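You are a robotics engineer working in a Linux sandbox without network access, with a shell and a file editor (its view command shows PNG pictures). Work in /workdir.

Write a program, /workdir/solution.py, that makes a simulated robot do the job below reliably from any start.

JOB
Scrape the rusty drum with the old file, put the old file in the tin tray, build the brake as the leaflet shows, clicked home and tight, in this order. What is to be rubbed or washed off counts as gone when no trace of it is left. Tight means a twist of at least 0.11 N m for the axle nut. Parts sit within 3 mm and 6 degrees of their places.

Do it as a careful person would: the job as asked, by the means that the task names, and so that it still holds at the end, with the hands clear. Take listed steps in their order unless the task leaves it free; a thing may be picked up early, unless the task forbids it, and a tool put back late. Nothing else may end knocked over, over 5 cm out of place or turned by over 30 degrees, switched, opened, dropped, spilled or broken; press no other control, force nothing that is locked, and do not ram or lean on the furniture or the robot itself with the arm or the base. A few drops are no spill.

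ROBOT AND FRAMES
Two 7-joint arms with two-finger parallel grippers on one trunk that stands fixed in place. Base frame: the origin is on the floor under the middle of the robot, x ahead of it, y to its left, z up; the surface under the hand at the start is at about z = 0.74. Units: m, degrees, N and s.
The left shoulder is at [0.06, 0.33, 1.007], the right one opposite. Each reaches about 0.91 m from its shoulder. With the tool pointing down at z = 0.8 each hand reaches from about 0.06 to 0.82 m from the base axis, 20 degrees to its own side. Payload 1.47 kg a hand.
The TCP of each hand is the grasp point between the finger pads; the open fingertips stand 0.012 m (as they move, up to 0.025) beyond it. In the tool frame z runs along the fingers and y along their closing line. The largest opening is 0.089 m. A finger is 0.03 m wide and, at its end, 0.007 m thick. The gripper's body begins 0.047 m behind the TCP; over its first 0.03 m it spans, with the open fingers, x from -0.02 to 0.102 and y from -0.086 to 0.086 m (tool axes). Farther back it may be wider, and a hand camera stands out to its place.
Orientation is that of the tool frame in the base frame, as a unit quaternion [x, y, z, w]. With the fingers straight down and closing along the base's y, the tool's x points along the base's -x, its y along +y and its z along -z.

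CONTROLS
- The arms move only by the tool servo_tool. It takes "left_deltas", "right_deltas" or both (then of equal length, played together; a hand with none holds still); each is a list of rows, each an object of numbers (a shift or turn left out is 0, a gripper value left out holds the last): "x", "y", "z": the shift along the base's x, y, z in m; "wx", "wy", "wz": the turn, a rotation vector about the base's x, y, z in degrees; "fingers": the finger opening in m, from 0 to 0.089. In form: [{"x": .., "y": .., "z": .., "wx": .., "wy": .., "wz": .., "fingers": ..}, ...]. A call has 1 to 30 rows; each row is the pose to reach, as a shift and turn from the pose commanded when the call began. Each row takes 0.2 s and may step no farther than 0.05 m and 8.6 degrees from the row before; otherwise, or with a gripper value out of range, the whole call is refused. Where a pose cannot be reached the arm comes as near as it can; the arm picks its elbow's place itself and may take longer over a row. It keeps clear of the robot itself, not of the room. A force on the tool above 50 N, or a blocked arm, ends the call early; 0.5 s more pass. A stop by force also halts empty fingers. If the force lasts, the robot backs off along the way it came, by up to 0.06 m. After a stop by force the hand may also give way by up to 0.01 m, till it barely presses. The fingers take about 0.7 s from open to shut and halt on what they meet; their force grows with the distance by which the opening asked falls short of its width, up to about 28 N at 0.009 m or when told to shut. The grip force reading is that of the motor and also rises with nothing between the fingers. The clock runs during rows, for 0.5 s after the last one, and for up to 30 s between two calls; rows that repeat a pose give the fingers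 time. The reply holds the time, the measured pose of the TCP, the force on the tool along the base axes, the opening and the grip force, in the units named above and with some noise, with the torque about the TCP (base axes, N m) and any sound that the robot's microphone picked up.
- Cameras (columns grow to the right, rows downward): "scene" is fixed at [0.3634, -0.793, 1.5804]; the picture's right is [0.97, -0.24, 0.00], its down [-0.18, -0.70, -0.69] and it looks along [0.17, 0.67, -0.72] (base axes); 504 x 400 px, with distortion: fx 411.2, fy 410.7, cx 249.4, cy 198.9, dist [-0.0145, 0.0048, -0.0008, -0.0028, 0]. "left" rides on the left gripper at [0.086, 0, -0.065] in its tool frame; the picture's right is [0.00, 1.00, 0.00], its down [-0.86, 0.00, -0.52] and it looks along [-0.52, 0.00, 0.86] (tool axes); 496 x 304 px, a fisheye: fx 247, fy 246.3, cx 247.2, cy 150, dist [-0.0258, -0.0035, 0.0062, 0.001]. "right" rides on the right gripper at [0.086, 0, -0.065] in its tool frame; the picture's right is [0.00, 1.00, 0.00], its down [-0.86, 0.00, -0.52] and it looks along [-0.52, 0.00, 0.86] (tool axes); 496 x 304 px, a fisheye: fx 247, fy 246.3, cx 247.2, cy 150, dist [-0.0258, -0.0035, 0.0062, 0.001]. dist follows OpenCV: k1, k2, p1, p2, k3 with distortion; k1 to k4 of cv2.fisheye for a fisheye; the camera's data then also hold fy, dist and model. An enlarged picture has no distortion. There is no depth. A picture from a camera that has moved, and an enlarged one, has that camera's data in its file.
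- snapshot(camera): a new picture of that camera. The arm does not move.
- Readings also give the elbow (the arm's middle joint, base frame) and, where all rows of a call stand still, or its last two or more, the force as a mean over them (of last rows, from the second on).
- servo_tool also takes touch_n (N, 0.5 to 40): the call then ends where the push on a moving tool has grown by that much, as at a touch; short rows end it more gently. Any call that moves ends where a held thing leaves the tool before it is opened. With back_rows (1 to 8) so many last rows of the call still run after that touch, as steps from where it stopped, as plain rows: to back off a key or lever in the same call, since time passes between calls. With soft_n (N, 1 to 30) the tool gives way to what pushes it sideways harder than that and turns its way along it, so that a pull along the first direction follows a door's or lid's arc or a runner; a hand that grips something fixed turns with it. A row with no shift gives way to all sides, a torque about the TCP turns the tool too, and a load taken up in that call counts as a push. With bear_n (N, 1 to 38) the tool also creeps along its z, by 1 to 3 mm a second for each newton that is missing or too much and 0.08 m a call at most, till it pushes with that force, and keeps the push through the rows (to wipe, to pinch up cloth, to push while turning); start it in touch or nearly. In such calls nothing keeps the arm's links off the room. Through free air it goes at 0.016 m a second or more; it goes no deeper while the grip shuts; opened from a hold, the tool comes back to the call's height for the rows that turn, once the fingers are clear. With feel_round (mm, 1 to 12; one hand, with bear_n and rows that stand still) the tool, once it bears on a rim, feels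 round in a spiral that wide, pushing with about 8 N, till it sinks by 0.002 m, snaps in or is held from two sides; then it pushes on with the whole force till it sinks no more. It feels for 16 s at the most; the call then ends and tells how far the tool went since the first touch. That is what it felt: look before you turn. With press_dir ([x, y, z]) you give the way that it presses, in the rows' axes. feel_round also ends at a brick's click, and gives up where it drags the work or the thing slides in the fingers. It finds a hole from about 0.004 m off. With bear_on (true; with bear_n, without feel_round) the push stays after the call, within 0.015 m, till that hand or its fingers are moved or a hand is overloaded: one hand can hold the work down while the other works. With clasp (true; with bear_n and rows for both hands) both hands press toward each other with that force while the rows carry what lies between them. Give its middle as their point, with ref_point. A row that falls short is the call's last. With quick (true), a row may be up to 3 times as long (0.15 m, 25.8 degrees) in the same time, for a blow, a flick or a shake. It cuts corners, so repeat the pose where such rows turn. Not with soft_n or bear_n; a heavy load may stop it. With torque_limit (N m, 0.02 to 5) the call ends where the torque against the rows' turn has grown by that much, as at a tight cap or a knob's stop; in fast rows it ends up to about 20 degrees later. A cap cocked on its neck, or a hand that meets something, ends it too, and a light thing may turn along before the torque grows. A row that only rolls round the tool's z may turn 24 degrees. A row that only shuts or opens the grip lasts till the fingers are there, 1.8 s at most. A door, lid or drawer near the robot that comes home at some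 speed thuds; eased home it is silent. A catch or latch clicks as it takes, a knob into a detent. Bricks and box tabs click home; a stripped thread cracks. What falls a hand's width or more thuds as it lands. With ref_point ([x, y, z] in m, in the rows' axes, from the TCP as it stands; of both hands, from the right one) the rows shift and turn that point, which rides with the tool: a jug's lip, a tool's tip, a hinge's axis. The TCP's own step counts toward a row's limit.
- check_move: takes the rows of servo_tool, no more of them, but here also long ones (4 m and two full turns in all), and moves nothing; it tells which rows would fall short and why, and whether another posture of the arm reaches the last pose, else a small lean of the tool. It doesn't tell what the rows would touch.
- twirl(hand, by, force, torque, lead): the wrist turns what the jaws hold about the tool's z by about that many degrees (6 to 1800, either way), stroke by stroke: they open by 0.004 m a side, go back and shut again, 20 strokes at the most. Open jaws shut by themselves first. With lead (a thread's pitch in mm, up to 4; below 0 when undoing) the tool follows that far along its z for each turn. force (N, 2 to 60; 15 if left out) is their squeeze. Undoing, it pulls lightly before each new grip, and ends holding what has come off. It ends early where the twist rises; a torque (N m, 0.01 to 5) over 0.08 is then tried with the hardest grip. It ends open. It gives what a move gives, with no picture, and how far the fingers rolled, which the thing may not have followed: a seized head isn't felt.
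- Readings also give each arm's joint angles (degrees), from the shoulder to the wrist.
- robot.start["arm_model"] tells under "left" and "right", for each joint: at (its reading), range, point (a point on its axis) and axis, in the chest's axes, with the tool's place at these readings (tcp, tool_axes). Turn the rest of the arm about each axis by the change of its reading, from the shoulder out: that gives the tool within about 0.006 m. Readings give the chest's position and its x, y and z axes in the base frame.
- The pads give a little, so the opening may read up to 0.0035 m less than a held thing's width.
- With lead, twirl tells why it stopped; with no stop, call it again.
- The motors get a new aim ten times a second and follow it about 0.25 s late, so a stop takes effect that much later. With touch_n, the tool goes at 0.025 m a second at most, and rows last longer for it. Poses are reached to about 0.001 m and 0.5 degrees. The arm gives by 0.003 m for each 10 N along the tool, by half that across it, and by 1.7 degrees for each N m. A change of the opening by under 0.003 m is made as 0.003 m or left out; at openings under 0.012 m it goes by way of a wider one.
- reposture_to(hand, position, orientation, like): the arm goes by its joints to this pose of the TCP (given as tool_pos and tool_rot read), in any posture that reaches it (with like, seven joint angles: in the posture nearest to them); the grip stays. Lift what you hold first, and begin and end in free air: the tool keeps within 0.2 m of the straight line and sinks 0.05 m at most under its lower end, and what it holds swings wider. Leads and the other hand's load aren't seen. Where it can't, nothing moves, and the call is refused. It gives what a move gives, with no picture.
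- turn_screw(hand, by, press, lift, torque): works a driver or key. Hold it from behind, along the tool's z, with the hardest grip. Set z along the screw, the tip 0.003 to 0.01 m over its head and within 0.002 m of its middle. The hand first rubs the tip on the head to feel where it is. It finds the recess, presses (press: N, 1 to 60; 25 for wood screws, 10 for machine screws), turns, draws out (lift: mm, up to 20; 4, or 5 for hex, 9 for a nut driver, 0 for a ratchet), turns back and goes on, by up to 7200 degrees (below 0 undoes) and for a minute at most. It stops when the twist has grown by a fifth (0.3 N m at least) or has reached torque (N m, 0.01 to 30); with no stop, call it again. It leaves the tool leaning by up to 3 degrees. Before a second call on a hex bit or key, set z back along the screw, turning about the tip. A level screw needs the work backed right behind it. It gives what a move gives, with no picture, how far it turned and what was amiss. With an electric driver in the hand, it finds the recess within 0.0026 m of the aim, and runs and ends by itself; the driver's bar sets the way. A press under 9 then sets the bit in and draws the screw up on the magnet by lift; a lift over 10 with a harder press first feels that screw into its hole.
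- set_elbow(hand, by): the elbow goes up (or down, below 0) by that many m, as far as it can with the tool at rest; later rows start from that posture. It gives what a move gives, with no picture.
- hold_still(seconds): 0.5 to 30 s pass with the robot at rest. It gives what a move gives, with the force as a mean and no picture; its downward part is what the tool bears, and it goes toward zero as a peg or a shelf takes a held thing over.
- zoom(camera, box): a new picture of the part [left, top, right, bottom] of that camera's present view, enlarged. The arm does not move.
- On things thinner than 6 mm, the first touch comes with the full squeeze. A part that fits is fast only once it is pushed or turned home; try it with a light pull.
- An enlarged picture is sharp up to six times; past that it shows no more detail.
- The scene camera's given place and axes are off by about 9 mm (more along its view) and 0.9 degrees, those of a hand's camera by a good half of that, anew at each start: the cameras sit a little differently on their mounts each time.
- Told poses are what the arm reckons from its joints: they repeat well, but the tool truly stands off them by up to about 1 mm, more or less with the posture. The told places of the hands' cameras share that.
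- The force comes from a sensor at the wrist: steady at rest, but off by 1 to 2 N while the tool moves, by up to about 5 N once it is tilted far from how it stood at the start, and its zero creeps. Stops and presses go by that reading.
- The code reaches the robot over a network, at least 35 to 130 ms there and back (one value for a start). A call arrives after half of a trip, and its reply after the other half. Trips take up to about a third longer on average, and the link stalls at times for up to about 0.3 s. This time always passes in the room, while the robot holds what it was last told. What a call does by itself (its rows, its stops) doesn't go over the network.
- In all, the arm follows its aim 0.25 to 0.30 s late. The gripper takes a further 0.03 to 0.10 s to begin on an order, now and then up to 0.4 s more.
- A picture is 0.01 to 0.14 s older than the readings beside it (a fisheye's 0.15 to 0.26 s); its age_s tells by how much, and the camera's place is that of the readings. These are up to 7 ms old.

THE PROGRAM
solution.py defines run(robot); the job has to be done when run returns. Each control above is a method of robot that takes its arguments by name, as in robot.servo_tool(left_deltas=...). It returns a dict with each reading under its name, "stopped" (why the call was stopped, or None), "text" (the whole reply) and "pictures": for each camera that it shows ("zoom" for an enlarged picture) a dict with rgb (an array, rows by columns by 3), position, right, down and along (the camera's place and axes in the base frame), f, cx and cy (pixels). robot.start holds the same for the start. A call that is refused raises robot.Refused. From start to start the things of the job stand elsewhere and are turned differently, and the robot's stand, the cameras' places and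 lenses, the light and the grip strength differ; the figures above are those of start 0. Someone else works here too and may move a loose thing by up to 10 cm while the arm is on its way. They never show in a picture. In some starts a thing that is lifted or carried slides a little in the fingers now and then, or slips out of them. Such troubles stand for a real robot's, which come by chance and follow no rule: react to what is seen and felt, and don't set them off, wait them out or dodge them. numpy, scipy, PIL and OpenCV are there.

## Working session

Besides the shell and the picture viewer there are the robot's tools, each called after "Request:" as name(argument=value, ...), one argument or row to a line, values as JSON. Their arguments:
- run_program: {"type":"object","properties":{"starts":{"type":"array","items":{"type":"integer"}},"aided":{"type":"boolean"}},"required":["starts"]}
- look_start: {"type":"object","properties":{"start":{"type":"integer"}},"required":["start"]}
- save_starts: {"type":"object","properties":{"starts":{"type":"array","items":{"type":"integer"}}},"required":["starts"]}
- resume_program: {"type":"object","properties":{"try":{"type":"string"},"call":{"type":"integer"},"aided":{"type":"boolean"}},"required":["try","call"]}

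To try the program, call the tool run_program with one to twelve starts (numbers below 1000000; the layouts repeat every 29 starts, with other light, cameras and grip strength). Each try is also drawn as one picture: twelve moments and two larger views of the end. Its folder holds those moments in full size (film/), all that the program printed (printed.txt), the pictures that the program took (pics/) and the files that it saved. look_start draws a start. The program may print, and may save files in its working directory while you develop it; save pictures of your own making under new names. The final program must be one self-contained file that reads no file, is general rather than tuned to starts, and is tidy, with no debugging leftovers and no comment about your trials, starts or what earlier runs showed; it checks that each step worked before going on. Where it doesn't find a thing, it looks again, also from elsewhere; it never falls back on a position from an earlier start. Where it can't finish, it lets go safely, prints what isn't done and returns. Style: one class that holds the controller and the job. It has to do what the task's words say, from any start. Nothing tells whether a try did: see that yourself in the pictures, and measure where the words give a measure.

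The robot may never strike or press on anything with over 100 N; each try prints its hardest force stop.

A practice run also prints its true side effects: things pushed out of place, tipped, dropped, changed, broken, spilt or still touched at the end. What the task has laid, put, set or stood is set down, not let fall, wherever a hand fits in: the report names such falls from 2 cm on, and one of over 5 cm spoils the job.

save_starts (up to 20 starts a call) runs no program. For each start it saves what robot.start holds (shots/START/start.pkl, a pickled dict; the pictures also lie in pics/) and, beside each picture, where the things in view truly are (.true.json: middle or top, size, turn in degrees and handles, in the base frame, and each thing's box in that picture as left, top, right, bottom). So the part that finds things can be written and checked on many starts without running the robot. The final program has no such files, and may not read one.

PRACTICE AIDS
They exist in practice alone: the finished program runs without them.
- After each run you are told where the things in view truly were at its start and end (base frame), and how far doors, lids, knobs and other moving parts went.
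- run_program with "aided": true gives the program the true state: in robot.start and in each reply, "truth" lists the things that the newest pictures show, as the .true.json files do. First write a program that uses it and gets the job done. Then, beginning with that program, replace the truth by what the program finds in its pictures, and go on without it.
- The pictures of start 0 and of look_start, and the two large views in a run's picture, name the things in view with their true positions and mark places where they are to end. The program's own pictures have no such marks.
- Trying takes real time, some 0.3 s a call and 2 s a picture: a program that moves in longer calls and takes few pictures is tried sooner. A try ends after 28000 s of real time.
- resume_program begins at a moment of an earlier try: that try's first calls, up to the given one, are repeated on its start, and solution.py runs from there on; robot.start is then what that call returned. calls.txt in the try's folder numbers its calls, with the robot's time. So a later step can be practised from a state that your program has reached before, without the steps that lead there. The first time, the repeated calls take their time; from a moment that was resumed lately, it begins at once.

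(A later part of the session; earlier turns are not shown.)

```bash
cd /workdir; ls; ls src tools; wc -l src/*.py; cat src/00_head.py src/10_geom.py src/20_shapes.py
```

```text
__pycache__
c1.py
c2.py
cal0.pkl
e1.py
e10.py
e11.py
e12.py
e13.py
e2.py
e3.py
e4.py
e5.py
e6.py
e7.py
e8.py
e9.py
m1.py
m10.py
m11.py
m12.py
m13.py
m14.py
m15.py
m16.py
m17.py
m2.py
m3.py
m4.py
m5.py
m6.py
m7.py
m8.py
m9.py
pics
poses0.pkl
runs
shots
solution.py
src
start0
tools
view
w0.py
src:
00_head.py
10_geom.py
20_shapes.py
30_vision.py
40_hand.py
50_robot.py
60_handling.py

tools:
build.sh
dev.py
explib.py
geo.py
harness.py
mk.sh
mont.py
show.py
showlog.py
sim.py
truth.py
   11 src/00_head.py
   96 src/10_geom.py
  169 src/20_shapes.py
  151 src/30_vision.py
  190 src/40_hand.py
  262 src/50_robot.py
  116 src/60_handling.py
  995 total
"""Scrape the rusty drum, put the file in the tin tray and build the drum brake.

Lengths are in mm and angles in degrees; a pose is a 4 x 4 matrix.
"""

from functools import cache

import cv2
import numpy as np
from scipy.spatial import KDTree
from scipy.spatial.transform import Rotation


# ---------------------------------------------------------------- geometry

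X, Y, Z = np.eye(3)


def unit(v):
    v = np.asarray(v, float)
    return v / np.maximum(np.linalg.norm(v, axis=-1, keepdims=True), 1e-12)


def norm(v):
    return np.linalg.norm(v, axis=-1)


def compass(degrees):
    """Level unit vectors with these headings."""
    a = np.radians(degrees)
    return np.stack([np.cos(a), np.sin(a), 0 * a], -1)


def heading(v):
    return np.degrees(np.arctan2(v[..., 1], v[..., 0]))


def angle(a, b):
    return np.degrees(np.arccos(np.clip((unit(a) * unit(b)).sum(-1), -1, 1)))


def wrap(degrees, period=360):
    return (degrees + period / 2) % period - period / 2


def shift(*xyz):
    """Pose (4 x 4, mm) that only shifts."""
    pose = np.eye(4)
    pose[:3, 3] = np.hstack(xyz)
    return pose


def turn(rotvec, about=(0, 0, 0)):
    """Pose that turns by a rotation vector (degrees) about a point."""
    pose = np.eye(4)
    pose[:3, :3] = cv2.Rodrigues(np.radians(np.asarray(rotvec, float)))[0]
    pose[:3, 3] = about - pose[:3, :3] @ about
    return pose


def frame(z, x=X, origin=(0, 0, 0)):
    """Pose with this z axis and its x axis as near to x as it can be."""
    z = unit(z)
    y = np.cross(z, x)
    y = unit(y if norm(y) > 1e-6 else np.cross(z, np.roll(x, 1)))
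    pose = shift(origin)
    pose[:3, :3] = np.stack([np.cross(y, z), y, z], 1)
    return pose


def placed(pose, origin):
    """The same orientation at another place."""
    return shift(origin - pose[:3, 3]) @ pose


def inv(pose):
    back = np.eye(4)
    back[:3, :3] = pose[:3, :3].T
    back[:3, 3] = -pose[:3, 3] @ pose[:3, :3]
    return back


def apply(pose, points):
    return np.asarray(points, float) @ pose[:3, :3].T + pose[:3, 3]


def twist(a, b):
    """Rotation vector (degrees, base axes) that takes pose a to pose b."""
    return Rotation.from_matrix(b[:3, :3] @ a[:3, :3].T).as_rotvec(degrees=True)


def nudged(pose, step):
    """Pose shifted by step[:3] and turned by step[3:], both in its own axes."""
    return pose @ shift(step[:3]) @ turn(step[3:6])


def grid(*axes):
    return np.stack(np.meshgrid(*axes, indexing="ij"), -1).reshape(-1, len(axes)).astype(float)


def spaced(low, high, step):
    return np.linspace(low, high, max(2, int(np.ceil((high - low) / step)) + 1))


def downward(yaw, pitch=0, roll=0):
    """Fingers down, camera toward yaw; pitch tips the fingers toward the camera's side."""
    return turn(yaw * Z) @ turn(-pitch * Y) @ turn((180 + roll) * X)


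# ---------------------------------------------------------------- shapes
# A shape is a dict of lists: "solids" (inside tests), "edges" (point, tangent),
# "walls" (round faces, whose outline depends on the eye) and "skin" (surface points).


def ring(centre, radius, step, span=180):
    count = max(10, int(np.radians(2 * span) * radius / step))
    out = compass((np.arange(count) + 0.5) * 2 * span / count - span)
    return dict(edges=[np.hstack([centre + radius * out, np.cross(Z, out)])])


def line(a, b, step):
    a, b = np.array(a, float), np.array(b, float)
    count = max(1, round(norm(b - a) / step))
    along = (np.arange(count)[:, None] + 0.5) / count
    return dict(edges=[np.hstack([a + (b - a) * along, np.tile(unit(b - a), (count, 1))])])


def join(*shapes):
    return {key: sum((s.get(key, []) for s in shapes), []) for key in ("solids", "edges", "walls", "skin")}


def moved(pose, shape):
    shape, back = join(shape), inv(pose)
    return dict(
        solids=[lambda p, inside=inside: inside(apply(back, p)) for inside in shape["solids"]],
        edges=[np.hstack([apply(pose, e[:, :3]), e[:, 3:] @ pose[:3, :3].T]) for e in shape["edges"]],
        walls=[(pose @ own, *rest) for own, *rest in shape["walls"]],
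        skin=[apply(pose, s) for s in shape["skin"]])


def lathe(profile, step, span=180, creases=None):
    """Solid made by turning a closed (radius, height) profile about z, by span to either side."""
    corners = np.array(profile, float)
    low, cell = corners.min(0) - 0.3, 0.1
    section = np.zeros(((corners.max(0) + 0.4 - low) / cell).astype(int)[::-1], np.uint8)
    cv2.fillPoly(section, [np.round((corners - low) / cell).astype(np.int32)], 1)

    def inside(p):
        col = np.clip((np.hypot(p[..., 0], p[..., 1]) - low[0]) / cell + 0.5, 0, section.shape[1] - 1)
        row = np.clip((p[..., 2] - low[1]) / cell + 0.5, 0, section.shape[0] - 1)
        hit = section[row.astype(int), col.astype(int)] > 0
        return hit if span == 180 else hit & (np.abs(heading(p)) < span)

    pieces = [dict(solids=[inside])]
    for i, (a, b) in enumerate(zip(corners, np.roll(corners, -1, 0))):
        if a[0] > 0 and (creases is None or i in creases):
            pieces.append(ring(a[1] * Z, a[0], step, span))
        if b[1] - a[1] > step / 2 and a[0] > 0:
            pieces.append(dict(walls=[(np.eye(4), a, b, span, round((b[1] - a[1]) / step + 0.01))]))
        if span < 180:
            pieces += [line(a[0] * out + a[1] * Z, b[0] * out + b[1] * Z, step)
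                       for out in compass(np.array([-span, span]))]
        for along in spaced(0, norm(b - a), 3)[:-1]:
            radius, height = a + unit(b - a) * along
            pieces.append(dict(skin=[ring(height * Z, radius, 3, span)["edges"][0][:, :3]]))
    return join(*pieces)


def tube(inner, outer, bottom, top, step, **more):
    return lathe([(inner, bottom), (outer, bottom), (outer, top), (inner, top)], step, **more)


def rod(a, b, radius, step, **more):
    a, b = np.array(a, float), np.array(b, float)
    return moved(frame(b - a, origin=a), tube(0, radius, 0, norm(b - a), step, **more))


def block(low, high, step):
    low, high = np.array(low, float), np.array(high, float)
    corners = grid(*zip(low, high))
    points = grid(*(spaced(a, b, 3) for a, b in zip(low, high)))
    return join(dict(solids=[lambda p: ((p > low) & (p < high)).all(-1)],
                     skin=[points[((points == low) | (points == high)).any(1)]]),
                *(line(a, b, step) for a in corners for b in corners
                  if (a != b).sum() == 1 and (b >= a).all()))


def blind(shape):
    """The shape as an obstacle only."""
    return dict(solids=shape["solids"], skin=shape["skin"])


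def finished(*pieces):
    shape = join(*pieces)
    shape.update(edges=np.vstack([np.zeros((0, 6))] + shape["edges"]), skin=np.vstack(shape["skin"]))
    shape["radius"] = norm(shape["skin"]).max()
    return shape


def hidden(shape, points, eye):
    """Which points the shape hides from the eye (all in the shape's axes)."""
    far = shape["radius"] + min(norm(points).max(), 2 * shape["radius"])
    reach = np.geomspace(2.5, far + 2, int(24 + far / 5)) - 2
    ray = points[:, None] + unit(eye - points)[:, None] * reach[:, None]
    return np.any([inside(ray).any(1) for inside in shape["solids"]], 0)


def outline(shape, eye):
    """The edge samples (point, tangent) of a shape that show from the eye."""
    edges, lifts = [shape["edges"]], [0 * shape["edges"][:, :3]]
    for pose, a, b, span, count in shape["walls"]:
        own = apply(inv(pose), eye)
        slope = (b[0] - a[0]) / (b[1] - a[1])
        cosine = (a[0] + slope * (own[2] - a[1])) / max(np.hypot(*own[:2]), 1e-6)
        if abs(cosine) > 0.9:
            continue
        for side in wrap(heading(own) + np.degrees(np.arccos(cosine)) * np.array([-1, 1])):
            if abs(side) <= span:
                out = compass(side)
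                ends = apply(pose, [a[0] * out + a[1] * Z, b[0] * out + b[1] * Z])
                edges += line(*ends, norm(ends[1] - ends[0]) / count)["edges"]
                lifts.append(np.tile(0.3 * pose[:3, :3] @ out, (count, 1)))
    edges = np.vstack(edges)
    return edges[~hidden(shape, edges[:, :3] + np.vstack(lifts), eye)]


STUD = 54.5
BOARD = np.array([340.0, 210.0, 12.0])


def make_shapes():
    """The things of the job, in mm, each with z up as it sits in the finished brake."""
    both = (-1, 1)
    hexagon = 10.97 * compass(np.arange(7) * 60.0)
    boot = [(0, 18), (11, 18), (11, 20), (10.3, 22), (7.5, 22.5), (7, 25), (4, 25), (4, 27), (0, 27)]
    return dict(
        bearing=finished(tube(8.6, 20, -6, 6, 2.5),
                         *(ring(6 * s * Z, r, 2.5) for s in both for r in (12, 17))),
        spacer=finished(tube(8.8, 12, -20, 20, 2)),
        coil=finished(tube(4.5, 6.75, -7, 7, 1.2)),
        retainer=finished(lathe([(2.5, -4), (8, -4), (8, 4), (3.5, 4), (2.5, 3)], 1.2)),
        nut=finished(tube(6.2, 13, -6, -3.4, 1.8), tube(6.2, 9.8, -3.4, 6, 1.8, creases=[3]),
                     *(line(a + z * Z, b + z * Z, 1.8) for a, b in zip(hexagon, hexagon[1:]) for z in (-3.4, 6)),
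                     *(line(a - 3.4 * Z, a + 6 * Z, 1.8) for a in hexagon[1:])),
        cap=finished(lathe([(24, -18), (26, -18), (26, 14), (22, 18), (0, 18), (0, 15), (24, 13)], 3,
                           creases=[0, 1, 2, 3])),
        cylinder=finished(rod(-18 * Y, 18 * Y, 11, 2), block((-10, -13, -16), (10, 13, -8.5), 2),
                          *(moved(frame(s * Y), lathe(boot, 2, creases=[7])) for s in both)),
        spring=finished(rod(-35 * Y, 35 * Y, 4.6, 3, creases=[]),
                        *(rod((0, 38 * s, -4), (0, 55.9 * s, -4), 0.9, 1.5, creases=[]) for s in both),
                        *(rod((0, 55 * s, -4), (0, 55 * s, -13.7), 0.9, 1, creases=[]) for s in both)),
        shoe=finished(tube(83, 85, 0, 30, 5, span=61), tube(85, 89, 0, 30, 5, span=52, creases=[1, 2]),
                      tube(57, 83, 13, 16, 5, span=61, creases=[0, 3]),
                      *(ring((x, y * s, 16), r, 1.5) for s in both for x, y, r in ((55, 40, 2.6), (40, 55, 3.5))),
                      ring((69, 0, 16), 2.6, 1.5)),
        plate=finished(lathe([(0, -4), (102, -4), (102, 8), (99, 8), (99, 0), (0, 0)], 8, creases=[2, 3]),
                       lathe([(0, 0), (16, 0), (16, 13), (8.45, 13), (8.45, 75), (6, 77), (6, 93), (5, 95), (0, 95)],
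                             2.5, creases=[2, 4, 7]),
                       *(rod((0, 69 * s, 0), (0, 69 * s, 38), 2, 2.5, creases=[]) for s in both),
                       *(rod((-55, 40 * s, 0), (-55, 40 * s, 27), 3, 2.5, creases=[]) for s in both),
                       blind(block((54, -16, 0), (78, 16, 4), 3)), blind(block((-77, -77, -59), (77, 77, -40), 9))),
        board=finished(dict(block(BOARD * [-0.5, -0.5, 0], BOARD * [0.5, 0.5, 1], 8), skin=[]),
                       dict(skin=[block(BOARD * [-0.5, -0.5, 0.999], BOARD * [0.5, 0.5, 1], 3)["edges"][i][:, :3]
                                  for i in range(12)]),
                       *(blind(block((x - 4, y - 10, 12), (x + 4, y + 10, 22), 3))
                         for x, y in grid((-135, -85), (-5, 45)))),
        file=finished(rod(-125 * X, -25 * X, 12, 5), block((-25, -10, -2), (125, 10, 2), 5)),
        tray=finished(block((-150, -45, 0), (150, 45, 20), 8)),
        drum=finished(lathe([(91.5, 0), (95, 0), (97.5, 5), (97.5, 10), (95, 10.5), (95, 42.5), (92, 45.5),
                             (26, 45.5), (26, 41.5), (89.5, 41.5), (89.5, 3)], 6, creases=[0, 1, 5, 6]),
                      lathe([(26, 11), (26, 61), (23.5, 61.5), (23.5, 66.2), (22.8, 67), (21.4, 67), (20.2, 66),
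                             (20.2, 61), (13.4, 61), (13.4, 21), (20.2, 21), (20.2, 12.5), (22, 11)], 3,
                            creases=[0, 3, 5, 8, 9, 12]),
                      *(moved(shift(STUD * out), lathe([(0, 45.5), (4.8, 45.5), (4.8, 72), (4.1, 73), (0, 73)], 2,
                                                       creases=[3])) for out in compass(np.arange(4) * 90.0))),
    )
```

```bash
cd /workdir; cat src/30_vision.py src/40_hand.py
```

```text
# ---------------------------------------------------------------- pictures
# A view is a dict: "rgb", "pose" (of the camera: x right, y down, z along), "f" and "c" (pixels).


def project(view, points):
    q = (points - view["pose"][:3, 3]) @ view["pose"][:3, :3]
    return q[..., :2] / np.maximum(q[..., 2:], 1) * view["f"] + view["c"]


def sample(image, pixels):
    """Bilinear look-up at any array of pixel places; zero outside the image."""
    flat = np.asarray(pixels, np.float32).reshape(-1, 2)
    padded = np.zeros((-(-len(flat) // 2048) * 2048, 2), np.float32)
    padded[:len(flat)] = flat
    values = cv2.remap(image, padded.reshape(-1, 2048, 2), None, cv2.INTER_LINEAR)
    return values.reshape(len(padded), -1)[:len(flat)].reshape(*np.shape(pixels)[:-1], -1)


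def traced(view, edges):
    """Pixel places and pixel normals of edge samples."""
    pixels = project(view, edges[..., :3])
    tangent = unit(project(view, edges[..., :3] + 0.1 * edges[..., 3:]) - pixels)
    return pixels, tangent[..., ::-1] * [1, -1]


def carried(pose, edges):
    return np.hstack([apply(pose, edges[:, :3]), edges[:, 3:] @ pose[:3, :3].T])


def nearest_edges(view, edges, reach):
    """For each edge sample the best picture edge within reach pixels: place, normal, weight."""
    if "root" not in view:
        view["root"] = np.sqrt(view["rgb"].astype(np.float32) + 4)
    pixels, normal = traced(view, edges)
    across = np.arange(-np.ceil(reach) - 1.5, np.ceil(reach) + 1.6, 0.5)
    spots = pixels[:, None] + normal[:, None] * across[:, None]
    aside = normal[:, None, ::-1] * [1.5, -1.5]
    profile = sum(sample(view["root"], spots + k * aside) for k in (-1, 0, 1)) / 3
    slope, across = norm(profile[:, 4:] - profile[:, :-4]), across[3:-3]
    before, here, after = slope[:, :-2], slope[:, 1:-1], slope[:, 2:]
    peaks = (here >= before) * (here >= after) * here
    best = np.arange(len(edges)), np.argmax(np.sqrt(peaks) * np.exp(-0.6 * (across / reach) ** 2), 1)
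    bend = np.minimum(before[best] - 2 * here[best] + after[best], -1e-6)
    offset = across[best[1]] + 0.25 * np.clip((before[best] - after[best]) / bend, -1, 1)
    within = ((pixels > reach + 4) & (pixels < np.array(view["rgb"].shape[1::-1]) - reach - 4)).all(1)
    return pixels + normal * offset[:, None], normal, within * np.clip(peaks[best] / 0.8, 0, 1)


def settle(model, guess, spread, reaches):
    """Least-squares fit of numbers to picture edges.

    model(numbers) gives (view, edges) pairs; spread tells how far each number may be off.
    """
    numbers, spread = np.array(guess, float), np.array(spread, float)
    for reach in reaches:
        pairs = model(numbers)
        scale = [view["f"] / norm(edges[:, :3].mean(0) - view["pose"][:3, 3]) for view, edges in pairs]
        spans = [max(1.5, reach * s) for s in scale]
        found = [nearest_edges(view, edges, span) for (view, edges), span in zip(pairs, spans)]

        def misses(pairs):
            return np.concatenate([((project(view, edges[:, :3]) - pixels) * normal).sum(1)
                                   for (view, edges), (pixels, normal, _) in zip(pairs, found)])

        miss = misses(pairs)
        slopes = np.stack([(misses(model(numbers + 1e-3 * e)) - miss) / 1e-3 for e in np.eye(len(numbers))], 1)
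        trust = np.concatenate([weight for _, _, weight in found])
        width = 0.35 * np.repeat(spans, [len(edges) for _, edges in pairs])
        step = np.zeros(len(numbers))
        for _ in range(5):
            weighted = slopes.T * (trust / (1 + ((miss + slopes @ step) / width) ** 2) ** 2 / width ** 2 / 8)
            step = -np.linalg.solve(weighted @ slopes + np.diag(spread ** -2),
                                    weighted @ miss + (numbers - guess) / spread ** 2)
        numbers += step
    return numbers


def in_sight(view, points):
    """Which points lie in the picture, clear of the fingers and of what screens them."""
    eye, pixels = view["pose"][:3, 3], project(view, points)
    seen = ((pixels > 3) & (pixels < np.array(view["rgb"].shape[1::-1]) - 4)).all(1)
    own = apply(inv(view["tool"]), eye)
    along = (view["fingers"] - own) / (apply(inv(view["tool"]), points) - own + 1e-9)[:, None, None]
    seen &= ~(along.min(2).max(-1) < np.minimum(along.max(2).min(-1), 1)).any(1)
    for shape, pose in view.get("screens", []):
        if seen.any():
            seen[seen] = ~hidden(shape, apply(inv(pose), points[seen]), apply(inv(pose), eye))
    return seen


def showing(shape, pose, view):
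    """The shape's edge samples (in its own axes) that the view can show."""
    edges = outline(shape, apply(inv(pose), view["pose"][:3, 3]))
    return edges[in_sight(view, apply(pose, edges[:, :3]))]


def fit(shape, pose, views, spread=(3, 3, 3, 10, 10, 10), reaches=((1.6, 1.0), (0.6, 0.35, 0.2))):
    """The pose near the given one at which the shape's edges lie on those of the views."""
    for group in reaches:
        shown = [(view, edges) for view in views if len(edges := showing(shape, pose, view)) > 5]
        if shown:
            step = settle(lambda s: [(view, carried(nudged(pose, s), edges)) for view, edges in shown],
                          np.zeros(6), spread, group)
            pose = nudged(pose, step)
    return pose


def edge_field(view, depth, slack):
    """How well an edge of each of eight directions is borne out within slack mm: a small view with that as picture."""
    scale = min(1, 2.2 * depth / (slack * view["f"]))
    key = "field", round(np.log(scale) * 4)
    if key not in view:
        root = cv2.resize(np.sqrt(view["rgb"].astype(np.float32) + 4), None, None, scale, scale, cv2.INTER_AREA)
        root = cv2.GaussianBlur(root, (0, 0), 0.7)
        dx, dy = cv2.Sobel(root, -1, 1, 0) / 8, cv2.Sobel(root, -1, 0, 1) / 8
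        slopes = np.stack([norm(dx * c + dy * s) for c, s, _ in compass(np.arange(8) * 22.5)], -1)
        clear = np.maximum(slopes - np.roll(slopes, 4, -1), 0).astype(np.float32)
        clear = cv2.dilate(clear / (clear + 0.22), np.ones((3, 3)))
        field = cv2.GaussianBlur(clear, (0, 0), 0.8) - 0.5 * cv2.GaussianBlur(clear, (0, 0), 7) - 0.22
        view[key] = dict(view, rgb=np.pad(field, ((1, 1), (1, 1), (0, 0)), constant_values=-0.1),
                         f=view["f"] * scale, c=(view["c"] + 0.5) * scale + 0.5)
    return view[key]


def search(shape, poses, shifts, views, slack=1.5, count=4):
    """The poses, each with its best shift, whose edges agree best with the views."""
    found = []
    for pose in poses:
        total = np.zeros(len(shifts))
        for view in views:
            edges = carried(pose, outline(shape, apply(inv(pose), view["pose"][:3, 3])))
            small = edge_field(view, norm((pose - view["pose"])[:3, 3]), slack)
            way = np.round(heading(traced(small, edges)[1]) / 22.5).astype(int) % 8
            col, row = np.moveaxis(project(small, edges[:, :3] + shifts[:, None]) + 0.5, -1, 0).astype(int)
            rows, cols, _ = small["rgb"].shape
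            total += small["rgb"][np.clip(row, 0, rows - 1), np.clip(col, 0, cols - 1), way].sum(1)
        found.append((total.max(), shift(shifts[total.argmax()]) @ pose))
    return [pose for _, pose in sorted(found, key=lambda option: -option[0])[:count]]


def support(shape, pose, views):
    """For each edge sample that shows, from 0 to 1, how well the views bear it out."""
    shares = [np.zeros(0)]
    for view in views:
        if len(edges := carried(pose, showing(shape, pose, view))):
            near = max(0.8, 0.3 * view["f"] / norm((pose - view["pose"])[:3, 3]))
            pixels, _, weight = nearest_edges(view, edges, 2 * near)
            shares.append(weight * np.exp(-0.5 * (norm(pixels - project(view, edges[:, :3])) / near) ** 2))
    return np.concatenate(shares)


# ---------------------------------------------------------------- hand and arm

MOUNT = frame((-0.5171, 0, 0.856), Y, (86.2, 0, -65.1))
WIDE = 89


def fingertip(opening):
    """How far the fingertips stand beyond the TCP."""
    return np.sqrt(55 ** 2 - (opening / 2 - 9) ** 2) - 30


@cache
def hand_boxes(opening):
    """The hand as boxes (low and high corner, tool axes); all but the fingers have a margin."""
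    half, tip = opening / 2, fingertip(opening)
    side = [(-15, half, tip - 12, 15, half + 7, tip),
            (-15, half, tip - 44, 15, half + 12.5, tip - 12),
            (-16, half, tip - 56, 16, half + 25, tip - 37),
            (-17, half, -95, 17, 52 + 0.8 * half, tip - 52)]
    middle = [(-22, -52, -80, 22, 52, -46.5), (-39, -54, -170, 39, 54, -68), (-62, -35, -150, 0, 35, -78),
              (68, -24, -102, 114, 24, -58), (0, -18, -150, 114, 18, -85), (-55, -55, -300, 55, 55, -150)]
    mirrored = [(x0, -y1, z0, x1, -y0, z1) for x0, y0, z0, x1, y1, z1 in side]
    return np.array(side + mirrored + middle, float).reshape(-1, 2, 3)


def corners_of(boxes):
    return boxes[:, grid((0, 1), (0, 1), (0, 1)).astype(int), np.arange(3)].reshape(-1, 3)


def box_distance(boxes, points, limit=30):
    """Least distance from points to boxes, along a box axis (below 0 inside), at most limit."""
    points = np.ascontiguousarray(points.T, np.float32)
    near = (points > boxes[:, 0].min(0)[:, None] - limit) & (points < boxes[:, 1].max(0)[:, None] + limit)
    points = points[:, near[0] & near[1] & near[2]]
    middle, half = boxes.mean(1).T.astype(np.float32), (boxes[:, 1] - boxes[:, 0]).T.astype(np.float32) / 2
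    out = np.abs(points[:, None] - middle[..., None]) - half[..., None]
    return float(out.max(0).min(initial=limit))


@cache
def hand_frame(opening):
    """Points on the edges of the hand's boxes."""
    return np.vstack([line(a, b, 3 + abs(a[2]) / 20)["edges"][0][:, :3] for box in hand_boxes(opening)
                      for a in corners_of(box[None]) for b in corners_of(box[None])
                      if (a != b).sum() == 1 and (b >= a).all()])


def hands_apart(one, one_opening, other, other_opening):
    """Free distance between two hands."""
    return min(box_distance(hand_boxes(one_opening), apply(inv(one) @ other, hand_frame(other_opening)), 12),
               box_distance(hand_boxes(other_opening), apply(inv(other) @ one, hand_frame(one_opening)), 12))


def drawn_back(tool, distance):
    return tool @ shift(-distance * Z)


def make_arm(model, chest):
    axes, points = unit(model["axis"]) @ chest[:3, :3].T, apply(chest, 1000 * np.array(model["point"]))
    twists = np.zeros((7, 4, 4))
    twists[:, :3, :3] = np.cross(axes[:, None], -np.eye(3))
    twists[:, :3, 3] = np.cross(points, axes)
    tool = chest @ frame(model["tool_axes"][2], model["tool_axes"][0], 1000 * np.array(model["tcp"]))
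    return dict(at=np.array(model["at"]), range=np.array(model["range"]), axes=axes, points=points,
                twists=twists, squares=twists @ twists, tool=tool, shoulder=points[1])


def forward(arm, joints):
    """The tool's pose and each joint's axis and place at these joint angles."""
    t = np.radians(joints - arm["at"])[:, None, None]
    links = np.eye(4) + np.sin(t) * arm["twists"] + (1 - np.cos(t)) * arm["squares"]
    for i in range(1, 7):
        links[i] = links[i - 1] @ links[i]
    axes = np.einsum("ijk,ik->ij", links[:, :3, :3], arm["axes"])
    points = np.einsum("ijk,ik->ij", links[:, :3, :3], arm["points"]) + links[:, :3, 3]
    return links[6] @ arm["tool"], axes, points


def wrist_turn(arm, tools):
    """How far the camera's side is turned from pointing away from the shoulder."""
    x, z = tools[..., :3, 0], tools[..., :3, 2]
    level = x + x[..., 2:] / np.maximum(1 - z[..., 2:], 1e-6) * (z - Z)
    return wrap(heading(level) - heading(tools[..., :3, 3] - 247 * z - arm["shoulder"]))


def strain(arm, tools):
    """A quick measure of how awkward poses are for the arm; infinite out of its reach."""
    z = tools[..., :3, 2]
    wrist = tools[..., :3, 3] - 247 * z - arm["shoulder"]
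    stretch = norm(wrist - 76 * unit(wrist - z * (wrist * z).sum(-1, keepdims=True)))
    lean = angle(z, -Z)
    cost = (lean / 40) ** 2 + (np.maximum(stretch - 605, 0) / 30) ** 2 + (np.maximum(280 - stretch, 0) / 60) ** 2
    cost += (wrist_turn(arm, tools) / 170) ** 4
    return np.where((stretch < 644) & (stretch > 170) & (lean < 100), cost, np.inf)


def posture(arm, tool, margin=10):
    """Joint angles with the elbow up that reach the pose, well within their ranges, or None."""
    if not np.isfinite(strain(arm, tool)):
        return None
    facing = heading(tool[:3, 3] - 247 * tool[:3, 2] - arm["shoulder"])
    joints = np.array([np.sign(arm["axes"][0, 2]) * facing, 15, 0, 85, 0, 70,
                       np.sign(arm["axes"][6, 2]) * wrist_turn(arm, tool)])
    for i in range(28):
        now, axes, points = forward(arm, joints)
        miss = np.r_[(tool[:3, 3] - now[:3, 3]) / 300, cv2.Rodrigues(tool[:3, :3] @ now[:3, :3].T)[0][:, 0]]
        if i > 12 and norm(miss) < 1e-3:
            joints[6] = wrap(joints[6])
            inside = (joints > arm["range"][:, 0] + margin) & (joints < arm["range"][:, 1] - margin)
            return joints if inside.all() else None
        slopes = np.vstack([np.cross(axes, now[:3, 3] - points).T / 300, axes.T])
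        back = slopes.T @ np.linalg.inv(slopes @ slopes.T + 5e-4 * np.eye(6))
        relax = -0.5 * np.radians(joints) * [0, 0, 1, 0, 1, 0, 0] * (i < 10)
        step = np.degrees(back @ (miss - slopes @ relax) + relax)
        joints = joints + step * min(1, 25 / (np.abs(step).max() + 1e-9))
    return None


def between(a, b, step=45, swing=8):
    """Poses on the straight way from a to b, the last being b."""
    way, spin = b[:3, 3] - a[:3, 3], twist(a, b)
    count = max(1, int(np.ceil(max(norm(way) / step, norm(spin) / swing))))
    return [placed(turn(spin * k) @ a, a[:3, 3] + way * k) for k in np.arange(1, count + 1) / count]


def lifted(pose, height):
    return shift(height * Z) @ pose


# ---------------------------------------------------------------- grasps

SPINS = {kind: np.array([turn(a * Z) for a in np.arange(0, 360, step)]) for kind, step in dict(
    bearing=15, spacer=15, coil=15, retainer=15, cap=15, nut=60, cylinder=180, spring=180, shoe=360).items()}


def pinches(kind):
    """Where a part can be pinched: frame (y along the closing line), width, pad contact (x, z) and its worth."""
    down = downward(0)

    def upright(low, high):
        return grid([0], spaced(low, high, 0.7))

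    if kind == "shoe":
        return [(turn(a * Z) @ shift(85.4, 0, 23.5) @ downward(side), 7.3, grid(spaced(-13, 13, 2), spaced(-6, 6, 1)))
                for a in range(-45, 46, 15) for side in (90, -90)]
    if kind == "spring":
        return [(turn(a * Y) @ shift(0, y, 0) @ downward(90), 9.6, grid(spaced(-35, 35, 2) - y, (-1, 0, 1)))
                for a in (0, 90, 180, 270) for y in (0, -10, 10, -20, 20, -30, 30)]
    if kind == "cylinder":
        return [(down, 54, grid(spaced(-2.5, 2.5, 1), spaced(-2.5, 2.5, 1)))]
    width, contact = dict(bearing=(40, upright(-5, 5)), spacer=(24, upright(-20, 20)), coil=(13.3, upright(-7, 7)),
                          retainer=(16, upright(-4, 4)), cap=(52, upright(-14, 18)),
                          nut=(19, grid(spaced(-5, 5, 1), spaced(-6, 3.4, 0.7))))[kind]
    return [(down, width, contact)]


def make_grasps(kind, shape):
    """Tool poses in the part's axes that hold it well, with their costs, and its width in the fingers."""
    tools, costs = [], []
    reach, slack = dict(spacer=20, cap=18).get(kind, 6), dict(shoe=5).get(kind, 1.6)
    for base, width, contact in pinches(kind):
        tip = fingertip(width)
        contact = np.c_[contact[:, 0], 0 * contact[:, 0], contact[:, 1]]
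        pitches = np.arange(-180, 180, 10) if kind not in ("shoe", "spring") else np.arange(-50, 51, 10)
        offsets = (0, -5, 5, -10, 10) if kind not in ("shoe", "spring") else (0,)
        for pitch, aside, depth in grid(pitches, offsets, spaced(-reach / 2, reach + 4, reach / 4)):
            tool = turn(pitch * Y) @ shift(aside, 0, depth - tip)
            x, _, z = apply(inv(tool), contact).T
            under = (np.abs(x) < 14.3) & (z < tip - 0.7) & (z > tip - 40)
            share = under.mean() * max(1, np.ptp(contact[:, 0]) / 30)
            if share < 0.33:
                continue
            part = apply(inv(base @ tool), shape["skin"])
            if min(box_distance(hand_boxes(width + spare), part, 1) for spare in (slack, 9)) < 0.1:
                continue
            tools.append(base @ tool)
            off_centre = norm(base[:2, 3] - shape["skin"][:, :2].mean(0))
            costs.append(-np.log(min(share, 1)) + (aside / 14) ** 2 + 1 / (2 + tip - z[under].mean())
                         + (off_centre / 45) ** 2)
    return dict(tool=np.array(tools), width=width, cost=np.array(costs))


def opened(width, spare=9):
    """An opening that leaves a part of this width free."""
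    return min(max(width + spare, 13), WIDE)


OTHER = dict(left="right", right="left")
```

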